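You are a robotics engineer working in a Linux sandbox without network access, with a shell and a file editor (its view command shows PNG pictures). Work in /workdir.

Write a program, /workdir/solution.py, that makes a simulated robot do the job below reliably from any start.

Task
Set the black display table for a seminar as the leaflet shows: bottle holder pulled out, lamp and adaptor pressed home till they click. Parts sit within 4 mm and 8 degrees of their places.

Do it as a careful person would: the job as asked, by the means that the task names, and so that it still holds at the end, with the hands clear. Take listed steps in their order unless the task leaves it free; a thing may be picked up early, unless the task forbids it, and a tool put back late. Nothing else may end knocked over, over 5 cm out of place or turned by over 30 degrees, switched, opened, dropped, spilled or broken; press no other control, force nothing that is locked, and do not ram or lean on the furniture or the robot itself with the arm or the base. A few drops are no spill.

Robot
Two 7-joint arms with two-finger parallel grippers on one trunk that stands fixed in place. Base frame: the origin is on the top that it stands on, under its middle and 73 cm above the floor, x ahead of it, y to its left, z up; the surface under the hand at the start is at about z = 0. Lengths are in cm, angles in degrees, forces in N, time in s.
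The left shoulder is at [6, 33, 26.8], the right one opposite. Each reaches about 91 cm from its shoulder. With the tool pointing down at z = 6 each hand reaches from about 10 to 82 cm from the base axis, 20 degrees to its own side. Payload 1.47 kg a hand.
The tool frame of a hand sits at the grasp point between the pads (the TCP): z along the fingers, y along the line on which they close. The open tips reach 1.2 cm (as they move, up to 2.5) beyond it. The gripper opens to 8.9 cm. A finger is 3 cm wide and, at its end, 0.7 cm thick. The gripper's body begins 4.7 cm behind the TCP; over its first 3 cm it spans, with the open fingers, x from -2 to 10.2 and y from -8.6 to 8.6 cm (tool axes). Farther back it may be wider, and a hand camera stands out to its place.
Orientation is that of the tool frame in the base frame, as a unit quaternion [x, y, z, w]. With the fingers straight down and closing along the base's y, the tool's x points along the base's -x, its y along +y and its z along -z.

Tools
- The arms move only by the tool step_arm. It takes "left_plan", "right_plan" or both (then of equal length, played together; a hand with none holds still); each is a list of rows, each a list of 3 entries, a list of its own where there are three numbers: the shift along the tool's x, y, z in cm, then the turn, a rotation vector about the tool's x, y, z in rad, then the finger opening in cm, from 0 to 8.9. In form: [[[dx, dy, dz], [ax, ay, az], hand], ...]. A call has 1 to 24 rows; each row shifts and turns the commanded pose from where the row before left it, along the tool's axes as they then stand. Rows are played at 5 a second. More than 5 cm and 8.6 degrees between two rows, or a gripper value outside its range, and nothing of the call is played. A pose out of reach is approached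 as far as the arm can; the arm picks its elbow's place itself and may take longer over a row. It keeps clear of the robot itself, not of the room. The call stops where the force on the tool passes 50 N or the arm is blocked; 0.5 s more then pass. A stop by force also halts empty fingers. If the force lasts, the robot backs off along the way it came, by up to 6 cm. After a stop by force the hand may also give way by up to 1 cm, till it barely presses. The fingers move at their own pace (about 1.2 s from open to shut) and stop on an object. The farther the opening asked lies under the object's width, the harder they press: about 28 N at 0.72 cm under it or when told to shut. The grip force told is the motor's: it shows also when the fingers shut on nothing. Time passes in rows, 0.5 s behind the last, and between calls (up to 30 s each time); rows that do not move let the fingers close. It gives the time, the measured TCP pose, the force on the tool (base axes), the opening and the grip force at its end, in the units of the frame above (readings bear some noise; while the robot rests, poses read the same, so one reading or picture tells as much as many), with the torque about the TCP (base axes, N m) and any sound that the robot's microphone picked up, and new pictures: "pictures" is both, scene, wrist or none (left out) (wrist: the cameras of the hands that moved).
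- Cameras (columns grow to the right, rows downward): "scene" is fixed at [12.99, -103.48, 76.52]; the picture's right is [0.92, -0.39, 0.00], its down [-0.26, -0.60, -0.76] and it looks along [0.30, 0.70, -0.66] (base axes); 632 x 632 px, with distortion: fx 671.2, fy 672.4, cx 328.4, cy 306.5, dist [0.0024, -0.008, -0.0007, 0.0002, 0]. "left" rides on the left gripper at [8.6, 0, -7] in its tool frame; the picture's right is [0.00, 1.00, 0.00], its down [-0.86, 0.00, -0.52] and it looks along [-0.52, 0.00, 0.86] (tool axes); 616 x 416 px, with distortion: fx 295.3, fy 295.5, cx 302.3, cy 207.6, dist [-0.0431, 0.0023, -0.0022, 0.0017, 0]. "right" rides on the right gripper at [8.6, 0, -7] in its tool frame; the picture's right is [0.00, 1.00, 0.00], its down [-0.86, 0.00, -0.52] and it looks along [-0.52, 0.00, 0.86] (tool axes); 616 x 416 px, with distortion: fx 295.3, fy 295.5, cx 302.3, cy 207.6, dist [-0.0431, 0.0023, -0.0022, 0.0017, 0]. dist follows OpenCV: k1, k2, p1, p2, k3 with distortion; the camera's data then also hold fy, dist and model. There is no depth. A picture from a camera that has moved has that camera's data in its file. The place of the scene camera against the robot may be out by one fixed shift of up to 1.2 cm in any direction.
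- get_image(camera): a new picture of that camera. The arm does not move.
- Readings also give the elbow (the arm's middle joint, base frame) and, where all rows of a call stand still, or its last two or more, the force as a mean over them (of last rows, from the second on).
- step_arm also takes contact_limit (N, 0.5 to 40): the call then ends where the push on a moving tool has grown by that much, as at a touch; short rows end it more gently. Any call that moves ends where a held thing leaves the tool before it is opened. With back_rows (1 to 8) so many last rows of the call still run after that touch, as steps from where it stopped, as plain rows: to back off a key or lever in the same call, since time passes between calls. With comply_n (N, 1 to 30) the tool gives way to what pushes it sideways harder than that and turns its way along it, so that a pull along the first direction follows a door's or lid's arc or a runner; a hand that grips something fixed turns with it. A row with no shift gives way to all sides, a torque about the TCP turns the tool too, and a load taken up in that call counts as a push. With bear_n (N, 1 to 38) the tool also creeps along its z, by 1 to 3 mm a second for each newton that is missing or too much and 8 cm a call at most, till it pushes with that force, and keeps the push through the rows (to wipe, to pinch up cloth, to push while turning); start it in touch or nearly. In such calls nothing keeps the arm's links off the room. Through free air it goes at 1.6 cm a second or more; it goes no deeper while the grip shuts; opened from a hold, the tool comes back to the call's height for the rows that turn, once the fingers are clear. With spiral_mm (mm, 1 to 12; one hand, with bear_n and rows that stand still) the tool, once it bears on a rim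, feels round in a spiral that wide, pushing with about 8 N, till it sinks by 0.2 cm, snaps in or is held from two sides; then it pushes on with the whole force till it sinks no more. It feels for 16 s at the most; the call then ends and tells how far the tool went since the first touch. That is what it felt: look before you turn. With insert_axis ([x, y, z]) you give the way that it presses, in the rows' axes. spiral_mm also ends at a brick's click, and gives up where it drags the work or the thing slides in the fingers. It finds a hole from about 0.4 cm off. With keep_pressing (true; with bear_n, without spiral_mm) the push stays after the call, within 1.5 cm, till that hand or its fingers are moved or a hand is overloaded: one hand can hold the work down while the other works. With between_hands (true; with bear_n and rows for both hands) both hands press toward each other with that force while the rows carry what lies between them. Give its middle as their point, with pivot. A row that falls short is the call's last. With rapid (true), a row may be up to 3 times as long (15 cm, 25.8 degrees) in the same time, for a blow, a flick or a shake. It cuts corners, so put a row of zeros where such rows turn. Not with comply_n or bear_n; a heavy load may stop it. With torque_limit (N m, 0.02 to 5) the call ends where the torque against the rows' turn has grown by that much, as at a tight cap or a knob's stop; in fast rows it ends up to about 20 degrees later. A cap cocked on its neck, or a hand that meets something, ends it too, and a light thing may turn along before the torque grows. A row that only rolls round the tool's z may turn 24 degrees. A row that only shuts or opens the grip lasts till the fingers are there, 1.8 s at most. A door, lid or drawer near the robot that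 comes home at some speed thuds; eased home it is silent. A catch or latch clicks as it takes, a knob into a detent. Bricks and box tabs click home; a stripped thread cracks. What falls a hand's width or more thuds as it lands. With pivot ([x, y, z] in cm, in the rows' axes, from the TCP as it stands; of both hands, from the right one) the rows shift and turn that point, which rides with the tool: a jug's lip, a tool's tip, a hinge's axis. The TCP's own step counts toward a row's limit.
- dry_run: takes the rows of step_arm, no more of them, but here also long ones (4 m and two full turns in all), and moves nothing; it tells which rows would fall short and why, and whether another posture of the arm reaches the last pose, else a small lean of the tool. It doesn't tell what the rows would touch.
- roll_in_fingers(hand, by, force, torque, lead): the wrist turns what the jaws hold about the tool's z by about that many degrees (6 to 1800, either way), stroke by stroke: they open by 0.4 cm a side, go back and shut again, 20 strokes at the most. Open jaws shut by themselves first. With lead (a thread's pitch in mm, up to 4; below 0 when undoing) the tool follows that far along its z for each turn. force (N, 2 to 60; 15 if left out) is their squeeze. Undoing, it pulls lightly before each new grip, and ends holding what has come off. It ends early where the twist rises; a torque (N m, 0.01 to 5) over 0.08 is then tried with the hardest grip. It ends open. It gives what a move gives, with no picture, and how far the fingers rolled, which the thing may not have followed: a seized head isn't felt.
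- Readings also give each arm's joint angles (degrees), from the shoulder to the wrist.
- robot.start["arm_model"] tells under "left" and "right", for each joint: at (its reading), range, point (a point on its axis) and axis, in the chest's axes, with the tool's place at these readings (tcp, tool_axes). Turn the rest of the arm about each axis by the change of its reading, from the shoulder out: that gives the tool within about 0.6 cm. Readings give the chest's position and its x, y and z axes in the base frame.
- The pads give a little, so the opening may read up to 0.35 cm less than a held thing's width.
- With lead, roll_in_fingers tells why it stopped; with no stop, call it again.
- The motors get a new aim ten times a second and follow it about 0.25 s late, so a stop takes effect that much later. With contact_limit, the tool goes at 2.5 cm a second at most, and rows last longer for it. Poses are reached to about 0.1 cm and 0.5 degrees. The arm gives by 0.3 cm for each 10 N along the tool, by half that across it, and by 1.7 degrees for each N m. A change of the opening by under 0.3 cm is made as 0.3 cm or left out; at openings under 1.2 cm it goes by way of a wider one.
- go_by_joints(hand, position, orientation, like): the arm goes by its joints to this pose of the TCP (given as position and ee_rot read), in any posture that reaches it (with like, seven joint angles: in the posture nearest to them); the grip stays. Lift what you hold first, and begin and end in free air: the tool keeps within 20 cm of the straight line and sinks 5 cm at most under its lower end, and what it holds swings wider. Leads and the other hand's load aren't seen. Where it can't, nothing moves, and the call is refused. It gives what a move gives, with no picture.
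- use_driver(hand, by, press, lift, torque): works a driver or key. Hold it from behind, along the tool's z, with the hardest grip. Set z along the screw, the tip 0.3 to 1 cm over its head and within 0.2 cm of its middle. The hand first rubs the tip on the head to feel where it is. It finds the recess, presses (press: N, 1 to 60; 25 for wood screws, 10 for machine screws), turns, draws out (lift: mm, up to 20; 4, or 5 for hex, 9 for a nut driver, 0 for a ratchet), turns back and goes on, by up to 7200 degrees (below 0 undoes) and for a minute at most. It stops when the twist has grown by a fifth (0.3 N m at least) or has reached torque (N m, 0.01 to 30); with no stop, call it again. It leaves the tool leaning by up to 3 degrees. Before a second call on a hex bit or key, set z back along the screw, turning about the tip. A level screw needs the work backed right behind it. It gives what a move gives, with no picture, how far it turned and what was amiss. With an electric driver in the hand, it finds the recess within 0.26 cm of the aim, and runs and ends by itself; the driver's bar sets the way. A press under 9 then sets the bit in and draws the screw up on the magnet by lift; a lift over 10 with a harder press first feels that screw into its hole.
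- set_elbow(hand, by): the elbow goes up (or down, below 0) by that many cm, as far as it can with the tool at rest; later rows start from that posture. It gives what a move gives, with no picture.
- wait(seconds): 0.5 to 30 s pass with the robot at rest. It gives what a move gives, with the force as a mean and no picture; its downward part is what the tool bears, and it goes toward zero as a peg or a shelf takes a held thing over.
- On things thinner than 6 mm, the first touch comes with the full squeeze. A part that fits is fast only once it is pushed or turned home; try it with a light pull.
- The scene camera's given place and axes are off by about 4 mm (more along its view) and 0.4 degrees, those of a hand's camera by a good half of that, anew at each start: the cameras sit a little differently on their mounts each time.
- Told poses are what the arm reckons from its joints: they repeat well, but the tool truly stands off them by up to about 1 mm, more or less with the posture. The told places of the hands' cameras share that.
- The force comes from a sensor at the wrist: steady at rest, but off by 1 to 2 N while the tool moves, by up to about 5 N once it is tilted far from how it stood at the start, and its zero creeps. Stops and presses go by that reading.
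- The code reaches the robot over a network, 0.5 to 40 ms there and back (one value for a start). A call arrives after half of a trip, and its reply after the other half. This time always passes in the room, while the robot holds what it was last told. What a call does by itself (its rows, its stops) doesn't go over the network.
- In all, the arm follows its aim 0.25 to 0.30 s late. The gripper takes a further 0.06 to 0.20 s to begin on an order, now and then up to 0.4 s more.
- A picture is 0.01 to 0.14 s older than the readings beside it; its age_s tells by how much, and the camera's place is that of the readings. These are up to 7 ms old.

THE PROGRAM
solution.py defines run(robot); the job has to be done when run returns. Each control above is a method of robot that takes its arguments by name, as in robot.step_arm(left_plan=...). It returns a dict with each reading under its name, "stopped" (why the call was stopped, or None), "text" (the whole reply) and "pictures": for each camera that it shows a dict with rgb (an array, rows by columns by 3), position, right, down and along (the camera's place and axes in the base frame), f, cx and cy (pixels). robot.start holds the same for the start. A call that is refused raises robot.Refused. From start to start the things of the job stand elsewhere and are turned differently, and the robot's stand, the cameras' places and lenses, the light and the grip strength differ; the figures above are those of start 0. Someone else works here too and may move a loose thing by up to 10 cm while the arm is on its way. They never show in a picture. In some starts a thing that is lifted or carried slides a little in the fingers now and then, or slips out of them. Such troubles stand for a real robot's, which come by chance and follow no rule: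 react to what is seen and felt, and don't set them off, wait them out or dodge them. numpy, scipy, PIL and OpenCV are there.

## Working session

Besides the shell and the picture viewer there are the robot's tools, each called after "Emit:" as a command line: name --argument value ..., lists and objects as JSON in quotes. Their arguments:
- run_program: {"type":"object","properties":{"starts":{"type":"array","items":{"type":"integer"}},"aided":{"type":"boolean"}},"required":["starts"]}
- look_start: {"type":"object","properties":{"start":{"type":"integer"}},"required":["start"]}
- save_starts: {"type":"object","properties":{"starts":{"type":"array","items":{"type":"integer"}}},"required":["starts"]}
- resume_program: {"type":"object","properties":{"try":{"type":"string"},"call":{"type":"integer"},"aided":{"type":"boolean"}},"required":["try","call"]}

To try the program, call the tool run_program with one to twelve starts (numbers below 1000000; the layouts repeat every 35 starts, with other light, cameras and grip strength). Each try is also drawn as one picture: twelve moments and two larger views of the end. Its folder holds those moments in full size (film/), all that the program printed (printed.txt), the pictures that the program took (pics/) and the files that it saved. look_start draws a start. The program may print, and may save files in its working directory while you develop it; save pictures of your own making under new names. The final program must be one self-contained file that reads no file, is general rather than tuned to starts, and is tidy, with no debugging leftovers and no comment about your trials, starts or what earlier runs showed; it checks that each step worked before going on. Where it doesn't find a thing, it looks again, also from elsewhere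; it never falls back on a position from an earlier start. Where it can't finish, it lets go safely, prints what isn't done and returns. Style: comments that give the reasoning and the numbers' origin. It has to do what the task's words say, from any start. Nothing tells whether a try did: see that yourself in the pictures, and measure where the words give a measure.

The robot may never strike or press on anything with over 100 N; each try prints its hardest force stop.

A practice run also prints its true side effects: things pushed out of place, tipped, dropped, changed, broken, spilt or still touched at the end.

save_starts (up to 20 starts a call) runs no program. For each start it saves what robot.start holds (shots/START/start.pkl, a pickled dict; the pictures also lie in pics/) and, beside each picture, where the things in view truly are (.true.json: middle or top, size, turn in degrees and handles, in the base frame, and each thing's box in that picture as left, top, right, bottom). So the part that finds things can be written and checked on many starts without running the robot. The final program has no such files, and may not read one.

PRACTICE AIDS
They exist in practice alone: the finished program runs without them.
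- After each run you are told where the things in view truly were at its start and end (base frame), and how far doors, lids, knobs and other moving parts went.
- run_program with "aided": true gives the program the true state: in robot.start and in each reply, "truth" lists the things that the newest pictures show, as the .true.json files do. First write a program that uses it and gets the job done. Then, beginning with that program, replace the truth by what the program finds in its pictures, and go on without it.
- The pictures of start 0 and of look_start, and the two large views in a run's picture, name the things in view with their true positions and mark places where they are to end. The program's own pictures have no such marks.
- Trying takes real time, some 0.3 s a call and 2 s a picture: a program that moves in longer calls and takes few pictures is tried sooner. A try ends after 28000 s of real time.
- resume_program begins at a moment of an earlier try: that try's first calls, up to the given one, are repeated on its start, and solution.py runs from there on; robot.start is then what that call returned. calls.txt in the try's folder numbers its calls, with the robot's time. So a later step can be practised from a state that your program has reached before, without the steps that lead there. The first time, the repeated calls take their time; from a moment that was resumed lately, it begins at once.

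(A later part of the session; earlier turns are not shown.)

```bash
cd /workdir && cat src/55_motion* src/50_arm*
```

```text
# ---------------------------------------------------------------------------
# Moving an arm
# ---------------------------------------------------------------------------

# The hand's camera: its place in the tool frame, and the way that it looks.
LENS, GAZE = np.array([8.56, 0.0, -7.0]), np.array([-0.518, 0.0, 0.856])
SWINGS = (0, 30, -30, 60, -60)   # elbow postures that are tried, as joint 3's angle
ROOM = 1.5        # cm kept from everything in joint moves, which end up to 2 degrees off in posture
SHY = 3.0         # the robot may refuse a joint move that comes nearer than this to its guard zones
SLIDE = 2.5       # how far a part may slide down in the fingers on its way
SKY = 21.0        # nothing loose is taller than the 18.2 cm post; an empty hand stays above this
CARRY = 9.0       # a part is carried low, 2 cm over the table's top, so that a fall does little harm
# How far each joint can move the hand, cm for a rad: sets how finely a move is checked.
LEVERS = np.array([65, 65, 45, 50, 25, 30, 13.0])
# Joints 2 to 6 with the hand down, 30 cm out from the shoulder and 45 cm high: it swings over all.
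TUCKED = np.radians([-28, 0, 104, 0, 104])
STIFFNESS = 30.0  # N for each cm that the arm gives along the tool


def viewpoint(like, point, distance):
    """The tool pose, turned as like, whose camera has the point in its middle."""
    pose = like.copy()
    pose[:3, 3] = point - like[:3, :3] @ (LENS + distance * GAZE)
    return pose


def stations(poses, pace, degrees=8):
    """Poses along the straight legs between the given ones, pace cm apart at most."""
    way = [poses[0]]
    for one, two in zip(poses, poses[1:]):
        distance, angle = gap(one, two)
        count = int(max(distance / pace, angle / degrees)) + 1
        way += [between(one, two, k / count) for k in range(1, count + 1)]
    return np.array(way)


class Arm:
    def __init__(self, rig, hand):
        self.rig, self.hand = rig, hand
        self.chain = Chain(rig.reading, hand)
        self.camera = Camera()
        self.asked = min(WIDE, self.opening)
        self.held = None       # the part in the hand,
        self.hold = None       # its pose in the tool frame,
        self.width = None      # and the opening that it was taken with
        self.trail = []        # the postures by which it came to where it is

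    def read(self, name):
        return self.rig.reading[f"{self.hand}_{name}"]

    @property
    def pose(self):
        pose = at(*self.read("position"))
        pose[:3, :3] = Rotation.from_quat(self.read("ee_rot")).as_matrix()
        return pose

    @property
    def joints(self):
        return np.radians(self.read("joint angles"))

    @property
    def opening(self):
        return self.read("opening")

    @property
    def force(self):
        return np.array(self.read("wrist_force"))

    @property
    def is_empty(self):
        """Whether the fingers have shut on where the held part was."""
        return self.opening < self.width - 0.4

    @property
    def other(self):
        return self.rig.arms[HANDS[self.hand == "left"]]

    def outline(self):
        """The hand and what it holds, as spheres in the tool frame."""
        spheres = hand_spheres(round(self.opening, 1))
        if not self.held:
            return spheres
        slid = inverse(self.pose) @ raised(self.pose @ self.hold, -SLIDE)
        return np.vstack([spheres, *moved_spheres(np.array([self.hold, slid]), self.held.spheres)])

    def spheres(self):
        tool, points, axes = self.chain.forward(self.joints)
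        return np.vstack([self.chain.link_spheres(points, axes), moved_spheres(tool, self.outline())])

    def surroundings(self):
        """The robot's parts that may hide things from this hand's camera, as spheres."""
        links = self.chain.link_spheres(*self.chain.forward(self.joints)[1:])
        others = self.other.spheres()
        return np.vstack([links[NEAR_LINKS], others[others[:, 3] > 1], MAST])

    def parked(self):
        """The posture in which this arm is out of the other's way: turned so far back
        that its bulging shoulder faces outward, and leaning back from the worktop."""
        return np.radians([-160, 12, 0, 70, 0, 58, 0])

    def clearances(self, postures, obstacles, outline, partner, finest=0.0):
        """For each posture: the least distance to the room or to the robot's guard zones, that to
        the latter alone, and the height of the outline's lowest point. partner is the other arm's
        spheres. Only the outline's spheres from the radius finest up count against the room."""
        tools, points, axes = self.chain.forward(np.atleast_2d(postures))
        links, hand = self.chain.link_spheres(points, axes), moved_spheres(tools, outline)
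        moving = np.concatenate([links[:, COLUMN.stop:], hand], axis=1)
        clear = obstacles.clearances(moving[:, moving[0, :, 3] >= finest]).reshape(len(moving), -1).min(axis=1)
        # The robot halts up to 2.2 cm from these spheres of its columns and mast, and up to
        # 3.3 cm from those of the other arm. A centimetre of each is left to the callers' margins.
        arm = partner[COLUMN.stop:][partner[COLUMN.stop:, 3] > 0.7]
        own = np.minimum.reduce([sphere_gaps(moving, np.vstack([MAST, partner[COLUMN]])) - 1.3,
                                 sphere_gaps(hand, links[:, COLUMN]) - 1.3, sphere_gaps(moving, arm) - 2.4,
                                 sphere_gaps(hand, links[:, NEAR_LINKS]),
                                 sphere_gaps(links[:, FAR_LINKS], links[:, :6]) + 1.5])
        return np.minimum(clear, own), own, (hand[..., 2] - hand[..., 3]).min(axis=1)

    def posture(self, poses, obstacles, outline, load=np.zeros((0, 4))):
        """Joints for the first of the tool poses, with room all round for outline and
        load, from which the arm can slide on through the others while the other arm is
        parked. Gives the joints and the worst strain, or None."""
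        loaded = np.vstack([outline, load])
        if obstacles.clearances(moved_spheres(poses[0], loaded)).min() < ROOM:
            return None
        partner = self.other.chain.link_spheres(*self.other.chain.forward(self.other.parked)[1:])
        for swing in SWINGS:
            way = [self.chain.solve(poses[0], swing)]
            for pose in poses[1:]:
                way.append(None if way[-1] is None else self.chain.follow(pose, way[-1]))
            if any(joints is None or self.chain.room(joints) < JOINT_ROOM for joints in way):
                continue
            # Further on, the hand goes near things on purpose: only its larger spheres count.
            clear, own, _ = self.clearances(way, obstacles, outline, partner, finest=3)
            if clear.min() >= 1 and self.clearances(way[0], obstacles, loaded, partner)[0][0] >= ROOM:
                return way[0], max(map(self.chain.strain, way)) + 1.5 * step_up(own.min(), SHY, 1)
        return None

    def route(self, goal, obstacles):
        """Postures that lead to goal by straight joint moves, else None. The way is
        searched through raised and drawn-in copies of both ends, and the way that it came.
        Flying too low costs extra, and so does carrying a part high."""
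        outline, partner, chain = self.outline(), self.other.spheres(), self.chain
        height = CARRY if self.held else SKY
        nodes = [self.joints, goal]
        ends, _, lowest = self.clearances(np.array(nodes), obstacles, outline, partner)
        for joints, low in zip(nodes[:2], lowest):
            tool = chain.forward(joints)[0]
            outward = (place_of(tool) - chain.shoulder) * [1, 1, 0]
            rise, over = max(height + 1 - low, 0), max(SKY + 1 - low, 0)
            for lift, radius in dict.fromkeys([(rise, None), (over, None), (over + 9, None), (rise, 32), (over, 32),
                                               (over + 9, 40), (over / 2, 28)]):
                shift = lift * UP + (0 if radius is None else radius * unit(outward) - outward)
                node = chain.follow(at(*shift) @ tool, joints) if length(shift) > 1 else None
                if node is not None and chain.room(node) > JOINT_ROOM:
                    nodes.append(node)
            nodes.append(np.r_[chain.sense * np.arctan2(outward[1], outward[0]), TUCKED, joints[6]])
        for one, two in itertools.combinations(list(nodes[2:]), 2):
            if abs(one[6] - two[6]) > 0.5 and gap(chain.forward(one)[0], chain.forward(two)[0])[0] > 15:
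                nodes += [np.r_[one[:6], two[6]], np.r_[two[:6], one[6]]][:max(0, 30 - len(nodes))]
        nodes += self.trail

        def price(i, j):
            span = np.abs(nodes[j] - nodes[i]) @ LEVERS
            way = np.linspace(nodes[i], nodes[j], int(span / 3) + 3)
            clear, own, low = self.clearances(way, obstacles, outline, partner)
            # An end that lies in a tight place may be left or reached, but no closer.
            need = min([ROOM] + [ends[k] - 0.15 for k in (i, j) if k < 2])
            if clear.min() < need:
                return None
            sideways = length(np.diff(chain.forward(way)[0][:, :2, 3], axis=0))
            wrong = 12 * step_up(low[1:], height, height - 3) + bool(self.held) * np.maximum(low[1:] - height, 0) / 4
            return (25 + span + sideways @ wrong + 25 * max(0, 3.5 - clear[1:-1].min())
                    + 15 * max(0, SHY - own[1:-1].min()))

        # Lazy shortest path: a leg is checked only once its bare length makes it the best.
        queue, done = [(0.0, 0.0, True, [0])], set()
        while queue:
            _, spent, checked, path = heapq.heappop(queue)
            if path[-1] in done:
                continue
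            rest = np.abs(goal - nodes[path[-1]]) @ LEVERS
            if not checked:
                cost = price(*path[-2:])
                if cost is not None:
                    heapq.heappush(queue, (spent + cost + rest, spent + cost, True, path))
                continue
            if path[-1] == 1:
                return [nodes[i] for i in path[1:]]
            done.add(path[-1])
            for j in set(range(len(nodes))) - done:
                guess = 25 + (np.abs(nodes[j] - nodes[path[-1]]) + np.abs(goal - nodes[j])) @ LEVERS
                heapq.heappush(queue, (spent + guess, spent, False, path + [j]))
        return None

    def travel(self, goal, obstacles):
        """Go to the posture goal through free air."""
        way = self.route(goal, obstacles)
        if way is None:
            raise Blocked(f"no free way for the {self.hand} arm")
        self.trail = [self.joints, *way]
        for node in way:
            # Hops of 45 degrees at most keep the robot's own joint move on the checked line.
            start = self.joints
            hops = int(np.abs(node - start)[:6].max() / np.radians(45)) + 1
            for joints in np.linspace(start, node, hops + 1)[1:]:
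                self.hop(joints)

    def hop(self, joints):
        """One straight joint move. If the robot will not make it, rows trace the same line."""
        tool = self.chain.forward(joints)[0]
        try:
            stopped = self.rig.call("go_by_joints", hand=self.hand, position=place_of(tool).tolist(),
                                    orientation=Rotation.from_matrix(tool[:3, :3]).as_quat().tolist(),
                                    like=np.degrees(joints).tolist())["stopped"]
        except Blocked:
            count = int(np.degrees(np.abs(joints - self.joints)).max() / 6) + 2
            stopped = self.slide(*self.chain.forward(np.linspace(self.joints, joints, count)[1:])[0])
        if stopped and "force" in stopped:
            raise Struck(f"the {self.hand} hand hit something")
        if stopped or gap(self.pose, tool)[0] > 1.5:
            raise Blocked(f"the {self.hand} arm did not arrive: {stopped}")

    @property
    def is_parked(self):
        return np.abs(self.joints - self.parked).max() < 0.15

    def park(self, obstacles):
        if not self.is_parked:
            self.travel(self.parked, obstacles)

    def play(self, rows, **options):
        """Play rows, as many calls as they take. Gives why they stopped, or None."""
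        for first in range(0, len(rows), 24):
            reply = self.rig.call("step_arm", **{f"{self.hand}_plan": rows[first:first + 24]}, **options)
            if reply["stopped"]:
                return reply["stopped"]
        return None

    def slide(self, *poses, pace=2.0, opening=None, **options):
        """Move the tool along straight lines through the poses, pace cm a row,
        while the fingers go evenly to opening."""
        way = stations([self.pose, *poses], pace, min(3 * pace + 1, 8))
        steps = [inverse(one) @ two for one, two in zip(way, way[1:])]
        openings = np.linspace(self.asked, self.asked if opening is None else opening, len(way))[1:]
        self.asked = float(openings[-1])
        stopped = self.play([[place_of(step).tolist(), rotation_vector(step).tolist(), float(opening)]
                             for step, opening in zip(steps, openings)], **options)
        if not stopped and gap(self.pose, way[-1])[0] > 1.0:
            raise Blocked(f"the {self.hand} hand fell short of its aim")
        return stopped

    def nudge(self, shift):
        """Shift the aim of a hand that bears on something, and so may not follow."""
        self.play([[(shift @ self.pose[:3, :3]).tolist(), [0, 0, 0], self.asked]])

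    def stand(self, count=1, **options):
        return self.play([[[0, 0, 0], [0, 0, 0], self.asked]] * count, **options)

    def grip(self, opening):
        opening = float(np.clip(opening, 0, WIDE))
        if abs(opening - self.asked) > 0.1:
            self.asked = opening
            self.stand()

    def look(self):
        # The arm trails its aim by 0.3 s and a picture is up to 0.14 s old: let it settle.
        self.rig.call("wait", seconds=0.5)
        picture = self.rig.call("get_image", camera=self.hand)["pictures"][self.hand]
        return Shot(picture, self.camera, self.pose, self.opening, self.surroundings())


class Rig:
    """The robot, with its newest readings and the sounds that it has heard."""

    def __init__(self, robot):
        self.robot, self.reading = robot, dict(robot.start)
        self.clicks = 0
        self.arms = {hand: Arm(self, hand) for hand in HANDS}

    def call(self, control, **arguments):
        try:
            reply = getattr(self.robot, control)(**arguments)
        except self.robot.Refused as refusal:
            raise Blocked(f"{control} was refused: {refusal}") from refusal
        self.reading.update(reply)
        self.clicks += any(sound in str(reply.get("heard")) for sound in ("snap", "click"))
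        return reply
# ---------------------------------------------------------------------------
# The arms' kinematics and outline
# ---------------------------------------------------------------------------

WIDE = 8.9
JOINT_ROOM = 5    # degrees; the robot refuses joint moves that end 2 degrees from a limit


def tip_reach(opening):
    """How far the tips stand beyond the TCP: the fingers swing on 5.5 cm links,
    from 1.2 cm when open to 2.5 cm when shut."""
    return np.sqrt(5.5 ** 2 - (opening / 2 - 0.9) ** 2) - 3.0


@functools.lru_cache(maxsize=64)
def hand_spheres(opening):
    """The hand as spheres (x, y, z, radius) in the tool frame, sized from pictures
    of one hand taken by the other. The first FINGER_SPHERES are the pads."""
    half, tip = opening / 2, tip_reach(opening)
    spheres = []
    for side in (-1, 1):
        spheres += [(x, side * (half + 0.35), tip - back, 0.35)
                    for x in (-1.15, -0.4, 0.4, 1.15) for back in (0.35, 1.0)]
        spheres += [(x, side * (half + 0.65), tip - back, 0.65)
                    for x in (-0.95, 0, 0.95) for back in (1.9, 2.9)]
    for side in (-1, 1):
        knuckle = np.array([half + 1.2, tip - 4.3])
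        corner = np.array([4.1 + 0.39 * opening, -4.3 - 0.033 * opening ** 2])
        spheres += [(x, side * (half + 1.0), tip - 4.1, 1.0) for x in (-0.6, 0.6)]
        for share in (0.35, 0.7, 1.0):
            y, z = knuckle + share * (corner - knuckle)
            spheres.append((0, side * y, z, 0.75 + 0.4 * share))
        spheres.append((0, side * (corner[0] + 4.5) / 2, (corner[1] - 8.5) / 2, 1.1))
        spheres += [(x, side * y, -5.9, 1.5) for x in (-1.3, 1.3) for y in (1.3, 3.8)]
        spheres += [(0, side * 2.1, -9.0, 3.3), (0, side * 1.3, -12.5, 3.8),
                    (-4.2, side * 0.8, -9.5, 2.3)]
    spheres += [(9.4, 0, -7.8, 2.1), (7.0, 0, -9.8, 1.2), (5.0, 0, -11.2, 1.2), (0, -4.3, -16.5, 1.3)]
    spheres += [(0, 0, z, 4.0) for z in (-16, -19, -22, -25)]
    return np.array(spheres)


FINGER_SPHERES = 28


def moved_spheres(pose, spheres):
    """The spheres carried to a pose, or to each of a stack of poses."""
    centres = spheres[:, :3] @ np.swapaxes(pose[..., :3, :3], -1, -2) + pose[..., None, :3, 3]
    return np.concatenate([centres, np.broadcast_to(spheres[:, 3:], centres.shape[:-1] + (1,))], axis=-1)


class Chain:
    """One arm's joints, from robot.start['arm_model']. Angles in rad."""

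    def __init__(self, start, hand):
        model = start["arm_model"][hand]
        chest = at(*start["chest position"])
        chest[:3, :3] = np.array(start["chest axes"], float).T
        self.zero = np.radians(model["at"])
        self.low, self.high = np.radians(model["range"]).T
        self.points = carry(chest, model["point"])
        self.axes = unit(np.array(model["axis"]) @ chest[:3, :3].T)
        self.tool = at(*carry(chest, model["tcp"]))
        self.tool[:3, :3] = Rotation.from_matrix(
            chest[:3, :3] @ np.array(model["tool_axes"]).T).as_matrix()
        self.cross = np.array([np.cross(np.eye(3), axis) for axis in self.axes])
        self.shoulder = self.points[0]
        # The arms are mirror images: one counts its odd joints the other way.
        self.sense = np.sign(self.axes[0, 2])

    def forward(self, joints):
        """The tool's pose, and a point on each joint's axis with that axis.
        joints may also be a stack of postures."""
        angle = (joints - self.zero)[..., None, None]
        steps = np.zeros(joints.shape + (4, 4))
        steps[..., :3, :3] = np.eye(3) + np.sin(angle) * self.cross + (1 - np.cos(angle)) * (self.cross @ self.cross)
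        steps[..., :3, 3] = self.points - (steps[..., :3, :3] @ self.points[..., None])[..., 0]
        steps[..., 3, 3] = 1
        for i in range(1, 7):
            steps[..., i, :, :] = steps[..., i - 1, :, :] @ steps[..., i, :, :]
        turns = steps[..., :3, :3]
        return (steps[..., 6, :, :] @ self.tool, (turns @ self.points[..., None])[..., 0] + steps[..., :3, 3],
                (turns @ self.axes[..., None])[..., 0])

    def follow(self, pose, joints):
        """The joints near the given ones that put the tool at pose, else None.
        Joint 3, which swings the elbow, stays."""
        joints, free = joints.copy(), [0, 1, 3, 4, 5, 6]
        for _ in range(25):
            tool, points, axes = self.forward(joints)
            # 30 cm, about a link's length, weighs as much as one radian.
            error = np.r_[(place_of(pose) - place_of(tool)) / 30,
                          rotation_vector(pose[:3, :3] @ tool[:3, :3].T)]
            if length(error) < 1e-3:
                return joints
            (a, b, c), (x, y, z) = axes[free].T, (place_of(tool) - points[free]).T / 30
            slope = np.array([b * z - c * y, c * x - a * z, a * y - b * x, a, b, c])
            step = np.linalg.solve(slope.T @ slope + 1e-4 * np.eye(6), slope.T @ error)
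            joints[free] += step / max(1.0, np.abs(step[:-1]).max() / 0.6)
        return None

    def room(self, joints):
        """Degrees to the nearest joint limit."""
        return np.degrees(min((joints - self.low).min(), (self.high - joints).min()))

    def strain(self, joints):
        """0 for an easy posture. Near a limit or full stretch the robot begins to
        swing the elbow by itself, which could not be foreseen."""
        room = np.degrees(np.minimum(joints - self.low, self.high - joints))
        stretch = length(self.forward(joints)[1][5] - self.shoulder)
        return 3 * (step_up(room, 22, 4) ** 2).sum() + 2 * step_up(stretch, 66, 72) + abs(joints[2])

    def solve(self, pose, swing=0.0):
        """Elbow-up joints for pose, with joint 3 at swing degrees, else None."""
        wrist = carry(pose, [0, 0, -24.7]) - self.shoulder
        if length(wrist) > 72.5:
            return None
        bearing = np.arctan2(wrist[1], wrist[0])
        swing = np.radians(swing)
        joints = np.array([self.sense * bearing - 0.7 * swing, -0.3, swing, 2.0, 0, 1.4, 0])
        rolled = rotation_vector(inverse(self.forward(joints)[0]) @ pose)[2]
        joints[6] = self.sense * rolled
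        joints = self.follow(pose, joints)
        if joints is None:
            return None
        joints[6] = (joints[6] + np.pi) % (2 * np.pi) - np.pi
        return joints if self.room(joints) > JOINT_ROOM else None

    def link_spheres(self, points, axes):
        """The links as spheres, from the foot out. Each link bulges to one side."""
        shoulder, top, elbow, wrist = (points[..., i, :] for i in (1, 2, 3, 5))
        first, second, third = (self.sense * axes[..., i, :] for i in (1, 3, 5))
        upper, fore = unit(top - shoulder), self.sense * axes[..., 4, :]
        rows = [(shoulder - drop * UP, 5.0) for drop in (25, 20, 15, 10, 5)]
        rows += [(shoulder, 5.2), (shoulder + 7.5 * first, 5.0), (shoulder + 7.5 * first + 7 * upper, 4.8),
                 (shoulder + 3 * first + 14 * upper, 5.0), (shoulder + 21 * upper, 4.8),
                 (elbow, 5.0), (elbow - 7 * second, 4.8), ((elbow + wrist - 24 * fore) / 2 - 7 * second, 4.5),
                 (wrist - 23 * fore - 2 * second, 4.6), (wrist - 17 * fore, 4.2),
                 (wrist - 12 * fore - 2 * third, 4.2), (wrist - 6 * fore - 6 * third, 3.8),
                 (wrist - 6 * third, 4.0), (wrist, 4.4)]
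        centres = np.stack([centre for centre, _ in rows], axis=-2)
        radii = np.broadcast_to([[radius] for _, radius in rows], centres.shape[:-1] + (1,))
        return np.concatenate([centres, radii], axis=-1)


# Which of link_spheres belong to the column, to the column and upper arm, and to the forearm.
COLUMN, NEAR_LINKS, FAR_LINKS = slice(0, 5), slice(0, 10), slice(14, None)

# The camera mast between the arms, with its foot.
MAST = np.array([(0, 0, 3, 4.7), (0, 0, 8, 4.0), (4, 0, 11.5, 3.2), (0, 0, 11.5, 3.2), (-6.5, 0, 11.5, 3.4)]
                + [(-15 * share, 0, 12 + 54 * share, 2.0) for share in np.linspace(0, 1, 20)] + [(-11, 0, 79, 6)])


def sphere_gaps(ones, others):
    """For each posture, the least gap between two sets of spheres."""
    x, y, z = (ones[..., :, None, i] - others[..., None, :, i] for i in range(3))
    return (np.sqrt(x * x + y * y + z * z) - ones[..., :, None, 3] - others[..., None, :, 3]).min(axis=(-1, -2))
```

```bash
cd /workdir && cat dev/ed.py dev/case.py dev/dry.py dev/build.py && cat src/35_fitting.py src/30_camera.py
```

```text
def sub(p,*pairs):
    p='/workdir/src/'+p.replace('.py','')+'.py' if not p.startswith('/') else p
    s=open(p).read()
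    for a,b in zip(pairs[::2],pairs[1::2]):
        assert s.count(a)==1,(p,a,s.count(a))
        s=s.replace(a,b)
    open(p,'w').write(s)
"""case.py run n_drop [why]: relocate the fallen part from that run's pictures, plan, explain"""
from nd import *
import re
def names(sc,*wo): return ['worktop']+[p.name for p in sc.parts.values() if p not in wo for b in p.placed()]+['sur%d'%i for i in range(len(S.SURROUNDINGS))]
def setup(run,n):
    R=Run(run); L=open(R.d+'/log.txt').read().split('\n'); sc=R.sc
    note=[x for x in R.notes if x['n']<n][-1]; R.restore(note); part=sc.parts[note['part']]
    if part.is_thin and part.stands_at(S.STAND): part.stand=part.pose
    for a in sc.arms: a.held=None
    m=[int(l.split()[0]) for l in L if re.match(r' +\d+ locate '+part.name,l) and int(l.split()[0])>n][0]
    for s in sc.seats.values(): s.clicked=True
    shots=[R.shot(k) for k in R.pics if n<k<=m and R.C[k][1]['camera']!='scene']
    return R,sc,part,shots
def why(sc,part,seat,count=400):
    ob=sc.obstacles(part); N=names(sc,part); tally={}; shift=sc.way_out(part); print('shift',shift)
    for g in part.stance.grips[:count]:
        T=part.pose@g.tool
        c=ob.clearances(S.moved_spheres(S.stations([S.raised(T,9,part.up),T],1.2),S.hand_spheres(round(g.width+1.2,1)))).min(0)
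        bad=[N[i] for i in np.argsort(c)[:2] if c[i]<(0.15 if i<2 else 0.35)]
        if not bad:
            for arm in sc.arms:
                t=sc.way_to_take(arm,part,g,shift,ob); l=t and sc.way_to_leave(arm,seat,S.inverse(g.tool),g.width,sc.beside(seat))
                bad.append(arm.hand[0]+(':take' if not t else ':leave' if not l else ':OK'))
        tally.setdefault(' '.join(bad),[]).append(round(g.cost,1))
    for k,v in tally.items(): print('  ',k,len(v),'mincost',min(v))
if __name__=='__main__':
    R,sc,part,shots=setup(sys.argv[1],int(sys.argv[2])); t0=time.time()
    ok=R.si.locate(part,shots,True); tb=S.inverse(sc.table.pose)
    ts=[t for s in shots for t in s.truth if t['name']==NAMES[part.name]]
    print('found',ok and (S.carry(tb,S.place_of(part.pose)),part.pose[2,:3],round(S.yaw_of(part.pose))),'true',ts and (S.carry(tb,ts[-1]['centre']),ts[-1]['yaw'],ts[-1]['tilt']),'table at',S.place_of(sc.table.pose),'%.0fs'%(time.time()-t0))
    if ok:
        if part.tell: print('tell',[round(sum(part.tell(part.pose@f,s,R.si.boxes(part)) for s in shots),1) for f in part.flips])
        seat=sc.seats[part.name]; p=sc.plan(seat); d=sc.detour(seat); print('plan',p and p.cost,'detour',d and d[0],'%.0fs'%(time.time()-t0))
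        if not p and not d: g=sc.plan_drag(part); print('drag',g and (g[0].hand,S.carry(tb,S.place_of(g[2])),g[2][:3,2],S.place_of(g[3])-S.place_of(g[2])),'%.0fs'%(time.time()-t0))
        if len(sys.argv)>3: why(sc,part,seat)
    mont([overlay(s,[(part.shape,part.pose,(0,0,255))] if ok else [],R.si.boxes(part),crop=(ts[-1]['centre'],110),scale=2) for s in shots[:4]],'/workdir/v/a.png',4)
"""dry.py layouts... : the whole job's planning on a kinematic stand-in, with true places and no pictures"""
import sys,time,pickle; sys.path.insert(0,'/workdir/dev')
import build,numpy as np
S=build.load(); R=S.Rotation
TR=pickle.load(open('/workdir/dev/truths.pkl','rb'))
NAMES={'pen block':'pen block','adaptor':'mains adaptor','lamp post':'lamp post','lamp head':'lamp head','bottle':'small bottle','tablet':'display tablet','phone':'phone','marker board':'marker board','device block':'device block','adaptor rest':'adaptor rest'}
def load_truth(sc,things):
    by={}
    for t in things[::-1]:
        if t['name']=='board marker':
            m=by.setdefault('markers',[])
            if all(S.length(np.array(t['centre'])-o['centre'])>1 for o in m) and t['centre'][2]<8: m.append(t)
        else: by[t['name']]=t
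    P=sc.parts; tp=lambda t:S.flat(*t['centre'][:2],t['yaw'],t['centre'][2])@S.turn('x',90*(t['tilt']>45))
    h=by['display table bottle holder']['centre']; P['table'].pose=S.flat(h[0]-5.8,h[1]-S.HOLDER_Y,0); P['bottle holder'].pose=P['table'].pose@S.at(0,S.HOLDER_Y)
    lf=min((t for t in things if t['name']=='leaflet'),key=lambda t:abs(t['centre'][1]-P['table'].pose[1,3]),default=None); P['leaflet'].pose=S.flat(*lf['centre'][:2],lf['yaw']+90)@S.at(-9.65) if lf and abs(lf['centre'][1]-P['table'].pose[1,3])<15 else P['table'].pose@S.at(18)
    for k,v in NAMES.items():
        if v in by: P[k].pose=tp(by[v])
    if P['device block'].pose is not None: P['device block'].pose=P['device block'].pose@S.turn('z',90)
    for k,t in zip(('first marker','second marker'),by['markers']): P[k].pose=tp(t)
    if P['bottle'].pose is None: P['bottle'].pose=P['table'].pose@S.at(-18,24,8.3)
class Robot:
    class Refused(Exception): pass
    def __init__(s,i):
        s.start=pickle.load(open(f'/workdir/shots/{i}/start.pkl','rb')); s.ch={h:S.Chain(s.start,h) for h in S.HANDS}
        s.q={h:np.radians(s.start[h+'_joint angles']) for h in S.HANDS}; s.op={h:8.9 for h in S.HANDS}; s.hops=0; s.floor=0
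    def reply(s):
        r={'stopped':None,'pictures':{}}
        for h in S.HANDS:
            t=s.ch[h].forward(s.q[h])[0]; r[h+'_position']=t[:3,3]; r[h+'_ee_rot']=R.from_matrix(t[:3,:3]).as_quat(); r[h+'_joint angles']=np.degrees(s.q[h]); r[h+'_opening']=s.op[h]
        return r
    def go_by_joints(s,hand,position,orientation,like): s.q[hand]=np.radians(like); s.hops+=1; return s.reply()
    def step_arm(s,**a):
        h='left' if 'left_plan' in a else 'right'; t=s.ch[h].forward(s.q[h])[0]
        for sh,rv,op in a[h+'_plan']:
            t=t@S.twist([*sh,*rv]); q=next((q for k in (1,.8,.5,0) if (q:=s.ch[h].follow(t,s.q[h]*[1,1,k,1,1,1,1])) is not None and np.abs(q-s.q[h]).max()<1),None); s.op[h]=max(op,s.floor if op==0 else 0)
            if q is not None and s.ch[h].room(q)>1: s.q[h]=q
        return s.reply()
    def wait(s,**a): return s.reply()
def stub(job,rb,out):
    sc=job.scene; si=job.sight
    S.Arm.look=lambda arm:None
    si.check=lambda *a:True; si.settle_hold=lambda *a:None; si.missing=lambda *a:[]; si.place_stands=lambda:None
    def search(parts,*a,**k):
        if parts: si.take(S.TOUR[:1],sc.table.pose)
    si.search=search
    def confirm(seat,arm):
        if seat.leans and not si.take([S.View(S.HANDS,S.place_of(seat.part.pose),0,30)]): out.append('noview')
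        return True
    si.confirm=confirm
    clamp=job.clamp
    def clamp2(arm,part,grip): rb.floor=grip.width; clamp(arm,part,grip)
    job.clamp=clamp2
    def insert(arm,seat,alike,grope):
        arm.slide(seat.pose@alike@S.inverse(arm.hold)); seat.clicked=True
        if seat is not sc.seats[seat.part.name]: out.append('->%s'%S.place_of(seat.pose).round().astype(int).tolist())
        return True
    job.insert=insert
    if not hasattr(S.Arm,'hop0'): S.Arm.hop0=S.Arm.hop
    def hop(arm,joints):
        if arm.held:
            T=arm.chain.forward(np.linspace(arm.joints,joints,8))[0]; sp=S.moved_spheres(T@arm.hold,arm.held.spheres); z=(sp[...,2]-sp[...,3]).min(axis=1).max()
            if out[-1][0]=='^': z=max(z,float(out.pop()[1:]))
            out.append('^%.0f'%z)
        S.Arm.hop0(arm,joints)
    S.Arm.hop=hop
    ci=job.close_in
    def close_in(plan,part): out.append('%s:%s%.1f'%(part.name.split()[-1][:4],plan.arm.hand[0],plan.cost)); return ci(plan,part)
    job.close_in=close_in
    S.print=lambda *a:out.append('!!'+' '.join(a).replace('Trouble: ',''))
def dry(i,change=None):
    rb=Robot(i); job=S.Job(rb); job.rig.reading.update(rb.reply()); sc=job.scene; si=job.sight; out=[]
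    def survey():
        load_truth(sc,TR[i]); change and change(sc); n=len(si.take(S.TOUR,sc.table.pose)); n<8 and out.append(f'tour{n}')
    si.survey=survey; stub(job,rb,out)
    t0=time.time(); job.run(); print(i,' '.join(out).replace(', ',','),'| hops',rb.hops,'%.0fs'%(time.time()-t0),flush=True)
    return job
if __name__=='__main__':
    for i in map(int,sys.argv[1:]):
        try: dry(i)
        except KeyError as e: print(i,'incomplete',e)
import glob,sys
def source(dev=(), skip=()):
    return '\n\n'.join(open(f).read() for f in sorted(glob.glob('/workdir/src/*.py')) if not any(s in f for s in skip)) + ''.join('\n\n'+open('/workdir/dev/'+d).read() for d in dev)
def load(dev=()):
    import types
    m=types.ModuleType('sol'); src=source(dev); open('/tmp/sol_built.py','w').write(src)
    exec(compile(src,'/tmp/sol_built.py','exec'),m.__dict__); sys.modules['sol']=m; return m
if __name__=='__main__':
    open('/workdir/solution.py','w').write(source(sys.argv[1:]))
# ---------------------------------------------------------------------------
# Finding shapes in pictures, and fitting them to the edges there
# ---------------------------------------------------------------------------

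# support is the share of the shape's visible lines that lie on edges of the right
# colour, and count how many points of them are visible.
Fit = collections.namedtuple("Fit", "pose support count")
Trace = collections.namedtuple("Trace", "shot points pixels across paints slopes")


def spread(x=0.0, y=0.0, z=0.0, roll=0.0, pitch=0.0, yaw=0.0):
    """How far a pose may be off (one standard deviation), in cm and rad."""
    return np.maximum([x, y, z, *np.radians([roll, pitch, yaw])], 1e-5)


def traces(shape, pose, shots, boxes):
    """The shape's lines in each of the pictures that shows some."""
    for shot in shots:
        lines = shot.lines(shape, pose, boxes)
        if len(lines) > 3:
            points, (pixels, across) = carry(pose, lines.points), shot.draw(lines, pose)
            yield Trace(shot, points, pixels, across, lines.paints, shot.slopes(points, across))


def lever(trace, frame):
    """Pixels across each line for each cm and rad by which it moves in that frame."""
    local, slopes = carry(inverse(frame), trace.points), trace.slopes @ frame[:3, :3]
    return np.hstack([slopes, np.cross(local, slopes)])


def nearest_edges(trace, reach):
    """The offsets and weights of the edges within reach cm, or 2 pixels, of the lines."""
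    pixels = np.ceil(max(2.0, reach * np.median(length(trace.slopes))))
    return trace.shot.edges(trace.pixels, trace.across, trace.paints, pixels)


def robust_step(levers, offsets, weights, moved, spreads):
    """The least squares step onto the edges, with outliers given less and less say."""
    step = np.zeros(len(moved))
    for scale in (3.0, 1.5, 1.0, 0.7, 0.7):
        weighted = levers.T * (weights / (1 + ((offsets - levers @ step) / scale) ** 2))
        step = np.linalg.solve(weighted @ levers + np.diag(spreads ** -2), weighted @ offsets - moved / spreads ** 2)
    return step


def best_leap(seen, frame, spreads):
    """Of many motions within the spreads, the one that puts most lines on edges.
    This keeps a fit from settling on the nearest edge when that is the wrong one."""
    motions = np.random.default_rng(0).standard_normal((1500, 6)) * np.linspace(0, 1.3, 1500)[:, None] ** 0.3
    merit, count = np.zeros(len(motions)), 0
    for trace in seen:
        shifts = (motions * spreads) @ lever(trace, frame).T
        reach = np.ceil(min(40.0, np.percentile(np.abs(shifts), 99) + 2))
        strength = step_up(trace.shot.edge_strength(trace.pixels, trace.across, trace.paints, reach)[1], 0.015, 0.15)
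        blur = 1.5 + reach / 10
        strength = np.pad(cv2.GaussianBlur(strength.astype(np.float32), (31, 1), blur), ((0, 0), (1, 1)))
        columns = np.clip(np.round(2 * (shifts + reach)).astype(int) + 1, 0, strength.shape[1] - 1)
        merit += strength[np.arange(len(strength)), columns].sum(axis=1)
        count += len(strength)
    return motions[np.argmax(merit / max(count, 1) - 0.002 * (motions ** 2).sum(axis=1))] * spreads


def fit(shape, pose, shots, boxes, spreads, frame=None, leaps=1):
    """Fit the shape to the pictures' edges, starting from pose. The spreads are in frame,
    else along the base's axes at the shape's middle. The boxes hide what is behind them."""
    frame = at(*carry(pose, shape.middle)) if frame is None else frame
    moved, start = np.zeros(6), inverse(frame) @ pose
    for stage, reach in enumerate([None] * leaps + [0.3, 0.15, 0.1]):
        here = frame @ twist(moved)
        seen = list(traces(shape, here @ start, shots, boxes))
        if not seen:
            return Fit(pose, 0.0, 0)
        pivot = at(*place_of(here) - place_of(frame)) @ frame
        if reach is None:
            moved += best_leap(seen, pivot, spreads / 2 ** stage)
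        else:
            offsets, weights = np.hstack([nearest_edges(trace, reach) for trace in seen])
            levers = np.vstack([lever(trace, pivot) for trace in seen])
            step = robust_step(levers, offsets, weights, moved, spreads)
            moved += step
    # An edge counts if it lies within a pixel and a half, or within a millimetre.
    near = np.abs(offsets - levers @ step) < np.maximum(1.5, 0.1 * length(levers[:, :3]))
    painted = np.concatenate([paint_inside(trace) for trace in seen])
    return Fit(frame @ twist(moved) @ start, float((weights * near * painted).mean()), len(weights))


def paint_inside(trace):
    """How well the colour just inside each line matches; 1 where it has no colour."""
    match = np.ones(len(trace.points))
    for paint in set(trace.paints) - {"", "light", "dark"}:
        rows = trace.paints == paint
        match[rows] = pick(trace.shot.painted(paint), (trace.pixels - 2.5 * trace.across)[rows])
    return 0.3 + 0.7 * match


def calibrate(shape, pose, shots, boxes):
    """Fit the cameras' mounts and the place of a shape that stands level, together.
    Seen from all sides, an error of the one cannot pass for an error of the other."""
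    cameras = list(dict.fromkeys(shot.camera for shot in shots))
    spreads = np.concatenate([spread(1, 1, yaw=2)] + [spread(0.3, 0.3, 0.3, 0.4, 0.4, 0.4)] * len(cameras))
    moved, start = np.zeros(len(spreads)), pose
    for reach in (0.6, 0.4, 0.25, 0.15, 0.1):
        levers, edges = [], []
        for trace in traces(shape, pose, shots, boxes):
            levers.append(np.hstack([lever(trace, pose)] + [
                -lever(trace, trace.shot.pose) * (camera is trace.shot.camera) for camera in cameras]))
            edges.append(nearest_edges(trace, reach))
        moved += robust_step(np.vstack(levers), *np.hstack(edges), moved, spreads)
        pose = start @ twist(moved[:6])
        for camera, error in zip(cameras, moved[6:].reshape(-1, 6)):
            camera.error = twist(error)
    return pose


def agreement(paint, points, shots, boxes):
    """How well the pictures that show each point agree that it has this colour."""
    votes, views = np.zeros(len(points)), np.zeros(len(points))
    for shot in shots:
        seen = shot.sees(points, boxes)
        if seen.any():
            votes[seen] += pick(shot.painted(paint), shot.project(points[seen]))
            views += seen
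    # A place that few pictures show says little either way.
    return (votes + 0.1) / (views + 0.5)


def stencil(corners, cell):
    """Weights that give the mean inside a level outline less the mean just around it."""
    half = int(length(corners[:, :2]).max() / cell) + 5
    inside = np.zeros((2 * half + 1, 2 * half + 1), np.uint8)
    cv2.fillConvexPoly(inside, np.round((corners[:, 1::-1] / cell + half) * 16).astype(np.int32), 1, shift=4)
    around = cv2.dilate(inside, np.ones((9, 9), np.uint8)) - inside
    return inside / inside.sum() - around / around.sum()


def sightings(faces, yaws, area, level, shots, boxes):
    """The likeliest level poses, at that height and within the Box area, for a thing with
    these faces; each with its merit, 0 to 1. The pictures are laid over each other at the height of each face:
    there alone they agree on that face's colour, and its outline is sought in that."""
    cell = max(0.25, min(np.ptp(face.corners[:, :2], axis=0).min() for face in faces) / 20)
    grid = np.stack(np.meshgrid(*(np.arange(area.low[i], area.high[i], cell) for i in (0, 1)), level,
                                indexing="ij"), axis=-1)[:, :, 0]
    merits = 0
    for face in faces:
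        points = carry(area.pose, grid.reshape(-1, 3)) + face.corners[0, 2] * UP
        agreed = agreement(face.paint, points, shots, boxes).reshape(grid.shape[:2])
        merits += np.array([cv2.filter2D(agreed, -1, stencil(carry(turn("z", yaw), face.corners), cell))
                            for yaw in yaws]) / len(faces)
    merit, turned, found = merits.max(axis=0), merits.argmax(axis=0), []
    while len(found) < 4 and merit.max() > 0.25:
        best = np.unravel_index(merit.argmax(), merit.shape)
        found.append((area.pose @ flat(*grid[best][:2], yaws[turned[best]], level), merit[best]))
        merit[length(grid - grid[best]) < 2.5] = 0
    return found
# ---------------------------------------------------------------------------
# Pictures
# ---------------------------------------------------------------------------

def step_up(value, low, high):
    return np.clip((value - low) / (high - low), 0, 1)


def paint_map(rgb, paint):
    """How well each pixel matches a colour, 0 to 1; rgb is balanced so that the white
    socket plate reads 200. Log ratios hold in light and shade alike. Each limit lies
    between the part's own ratio and the worktop's: green - red -0.11, green - blue 0.19."""
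    red, green, blue = np.moveaxis(np.log(rgb + 6.0), -1, 0)
    if paint == "green":
        return step_up(green - red, -0.09, -0.02) * step_up(green - blue, 0.28, 0.5)
    if paint == "blue":
        return step_up(green - red, 0.05, 0.22) * step_up(blue - green, 0.12, 0.27)
    if paint == "purple":
        return step_up(red - green, 0.05, 0.18) * step_up(blue - green, 0.15, 0.5)
    if paint == "teal":
        return step_up(green - red, 0.3, 0.5) * step_up(blue - green, 0.25, 0.12)
    if paint == "red":
        return step_up(red - green, 0.14, 0.24) * step_up(np.abs(green - blue), 0.16, 0.07)
    if paint == "timber":
        return step_up(red - green, 0.14, 0.18) * step_up(green - blue, 0.18, 0.26)
    if paint == "cream":
        return step_up(green - red, -0.11, -0.07) * step_up(np.abs(green - blue - 0.2), 0.13, 0.07)
    if paint == "water":
        return step_up(blue - red, 0.05, 0.2)
    if paint == "white":
        return step_up(np.hypot(red - green, green - blue), 0.17, 0.07) * step_up(green, 4.3, 4.8)
    return step_up(green, 4.7, 4.25)  # black


def pick(image, pixels):
    """The image's values at sub-pixel places of any shape."""
    spots = pixels.reshape(-1, 2).astype(np.float32)
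    # OpenCV takes maps of fewer than 32767 columns only.
    padded = np.resize(spots, (-(-len(spots) // 1024), 1024, 2))
    values = cv2.remap(image, padded, None, cv2.INTER_LINEAR, borderMode=cv2.BORDER_REPLICATE)
    return values.reshape(-1, *image.shape[2:])[:len(spots)].reshape(*pixels.shape[:-1], *image.shape[2:])


class Camera:
    """What is learned about one camera: the error of its mount and its colour cast."""

    def __init__(self):
        self.error = np.eye(4)
        self.gain = None


def finger_boxes(opening):
    """The fingers and their links as they hide things from the hand's camera."""
    half, tip = opening / 2, tip_reach(opening)
    boxes = []
    for side in (np.eye(4), turn("z", 180)):
        boxes += [Box((-1.7, half, tip - 1.4), (1.7, half + 0.85, tip + 0.12), pose=side),
                  Box((-1.75, half, tip - 4.0), (1.75, half + 1.45, tip - 1.1), pose=side),
                  Box((-1.9, half, -9), (1.9, half + 5, tip - 3.2), pose=side)]
    return boxes + [Box((-3.5, -5.4, -15), (3.0, 5.4, -4.2))]


class Shot:
    """One picture of a hand's camera. The fingers and the robot's body hide part of it."""

    def __init__(self, picture, camera, tool, opening, body):
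        self.camera, self.tool = camera, tool
        self.raw = picture["rgb"]
        self.focal = np.array([picture["f"], picture.get("fy", picture["f"])])
        self.centre = np.array([picture["cx"], picture["cy"]])
        self.dist = np.array(picture.get("dist", np.zeros(5)), float)
        self.told = at(*picture["position"])
        self.told[:3, :3] = Rotation.from_matrix(
            np.column_stack([picture["right"], picture["down"], picture["along"]])).as_matrix()
        self.own = [box.placed(tool) for box in finger_boxes(opening)]
        self.smooth = cv2.GaussianBlur(self.raw.astype(np.float32), (0, 0), 0.6)
        self.maps = {}
        if camera.gain is None:
            # Till the socket plate has been seen, the palest things stand in for it.
            pixels = self.smooth.reshape(-1, 3)
            palest = pixels.min(axis=1)
            camera.gain = 200 / np.median(pixels[palest >= np.percentile(palest, 88)], axis=0)
        # The picture's corners lie 52 degrees off its middle.
        centres = body[:, :3] - self.eye
        self.body = body[centres @ self.pose[:3, 2] + body[:, 3] > 0.6 * length(centres)]

    @property
    def pose(self):
        return self.told @ self.camera.error

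    @property
    def eye(self):
        return place_of(self.pose)

    def painted(self, paint):
        key = (paint, *self.camera.gain)
        if key not in self.maps:
            self.maps[key] = paint_map(self.smooth * self.camera.gain, paint).astype(np.float32)
        return self.maps[key]

    def project(self, points):
        local = carry(inverse(self.pose), points)
        # Far outside the picture the lens model folds back, so such rays are clipped.
        x, y = np.moveaxis(np.clip(local[..., :2] / np.maximum(local[..., 2:], 0.1), -1.8, 1.8), -1, 0)
        k1, k2, p1, p2, k3 = self.dist
        r2 = x * x + y * y
        radial = 1 + r2 * (k1 + r2 * (k2 + r2 * k3))
        return self.centre + self.focal * np.stack([x * radial + 2 * p1 * x * y + p2 * (r2 + 2 * x * x),
                                                    y * radial + 2 * p2 * x * y + p1 * (r2 + 2 * y * y)], axis=-1)

    def sees(self, points, boxes=(), border=4):
        """Which points are in the picture and not behind the fingers or the boxes."""
        points = np.atleast_2d(points)
        pixels = self.project(points)
        seen = ((pixels > border) & (pixels < np.array(self.raw.shape[1::-1]) - 1 - border)).all(axis=1)
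        seen &= (points - self.eye) @ self.pose[:3, 2] > 2
        for box, margin in [(box, 0.0) for box in self.own] + [(box, 0.15) for box in boxes]:
            seen[seen] = ~box.hides(self.eye, points[seen], margin)
        rays, centres = points[seen] - self.eye, self.body[:, :3] - self.eye
        ahead = unit(rays) @ centres.T
        seen[seen] = ~((ahead > 0) & (ahead < length(rays)[:, None])
                       & ((centres ** 2).sum(axis=1) - ahead ** 2 < self.body[:, 3] ** 2)).any(axis=1)
        return seen

    def lines(self, shape, pose, boxes):
        """The lines of the shape that this picture should show."""
        lines = shape.lines(carry(inverse(pose), self.eye))
        if not len(lines):
            return lines
        return lines.only(self.sees(carry(pose, lines.points + 0.02 * lines.outward), boxes))

    def draw(self, lines, pose):
        """The lines' pixels, and unit vectors across them that point outward."""
        pixels = self.project(carry(pose, lines.points))
        onward = unit(self.project(carry(pose, lines.points + 0.02 * lines.directions)) - pixels)
        across = onward[:, ::-1] * [1, -1]
        outward = self.project(carry(pose, lines.points + 0.02 * lines.outward)) - pixels
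        return pixels, across * np.where((across * outward).sum(axis=1) < 0, -1, 1)[:, None]

    def edge_strength(self, pixels, across, paints, reach):
        """Offsets across each line (pixels), and how much each looks like its edge."""
        offsets = np.arange(-reach - 2, reach + 2.1, 0.5)
        spots = pixels[:, None] + offsets[:, None] * across[:, None]
        sideways = 1.2 * across[:, None, ::-1] * [1, -1]
        colour = sum(pick(self.smooth, spots + k * sideways) for k in (-1, 0, 1)) / 3
        change = colour[:, 5:-3] - colour[:, 3:-5]
        # Contrast counts against the brightness there; 25 levels keep grain in the dark down.
        strength = length(change) / (length(colour[:, 1:-7] + colour[:, 7:-1]) / 2 + 25)
        for paint in set(paints) - {""}:
            rows = paints == paint
            if paint in ("light", "dark"):
                strength[rows] *= (change[rows].sum(axis=-1) < 0) == (paint == "light")
            else:
                match = pick(self.painted(paint), spots[rows])
                strength[rows] *= 0.25 + 0.75 * np.clip(match[:, :-8] - match[:, 8:], 0, 1)
        return offsets[4:-4], strength

    def edges(self, pixels, across, paints, reach):
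        """The best edge within reach across each line: its offset, and a weight 0 to 1."""
        offsets, strength = self.edge_strength(pixels, across, paints, reach + 0.5)
        before, middle, after = strength[:, :-2], strength[:, 1:-1], strength[:, 2:]
        offsets = offsets[1:-1]
        merit = np.sqrt(middle) * (middle >= before) * (middle > after) * np.exp(-0.5 * (offsets / reach) ** 2)
        best = (np.arange(len(pixels)), merit.argmax(axis=1))
        bend = np.minimum(before[best] - 2 * middle[best] + after[best], -1e-9)
        offset = offsets[best[1]] + 0.25 * np.clip((before[best] - after[best]) / bend, -1, 1)
        return offset, (merit[best] > 0) * step_up(middle[best], 0.015, 0.07)

    def slopes(self, points, across):
        """Pixels across each line for a cm along each base axis."""
        pixels = self.project(points)
        return np.column_stack([((self.project(points + 0.01 * axis) - pixels) * across).sum(axis=1) * 100
                                for axis in np.eye(3)])
```

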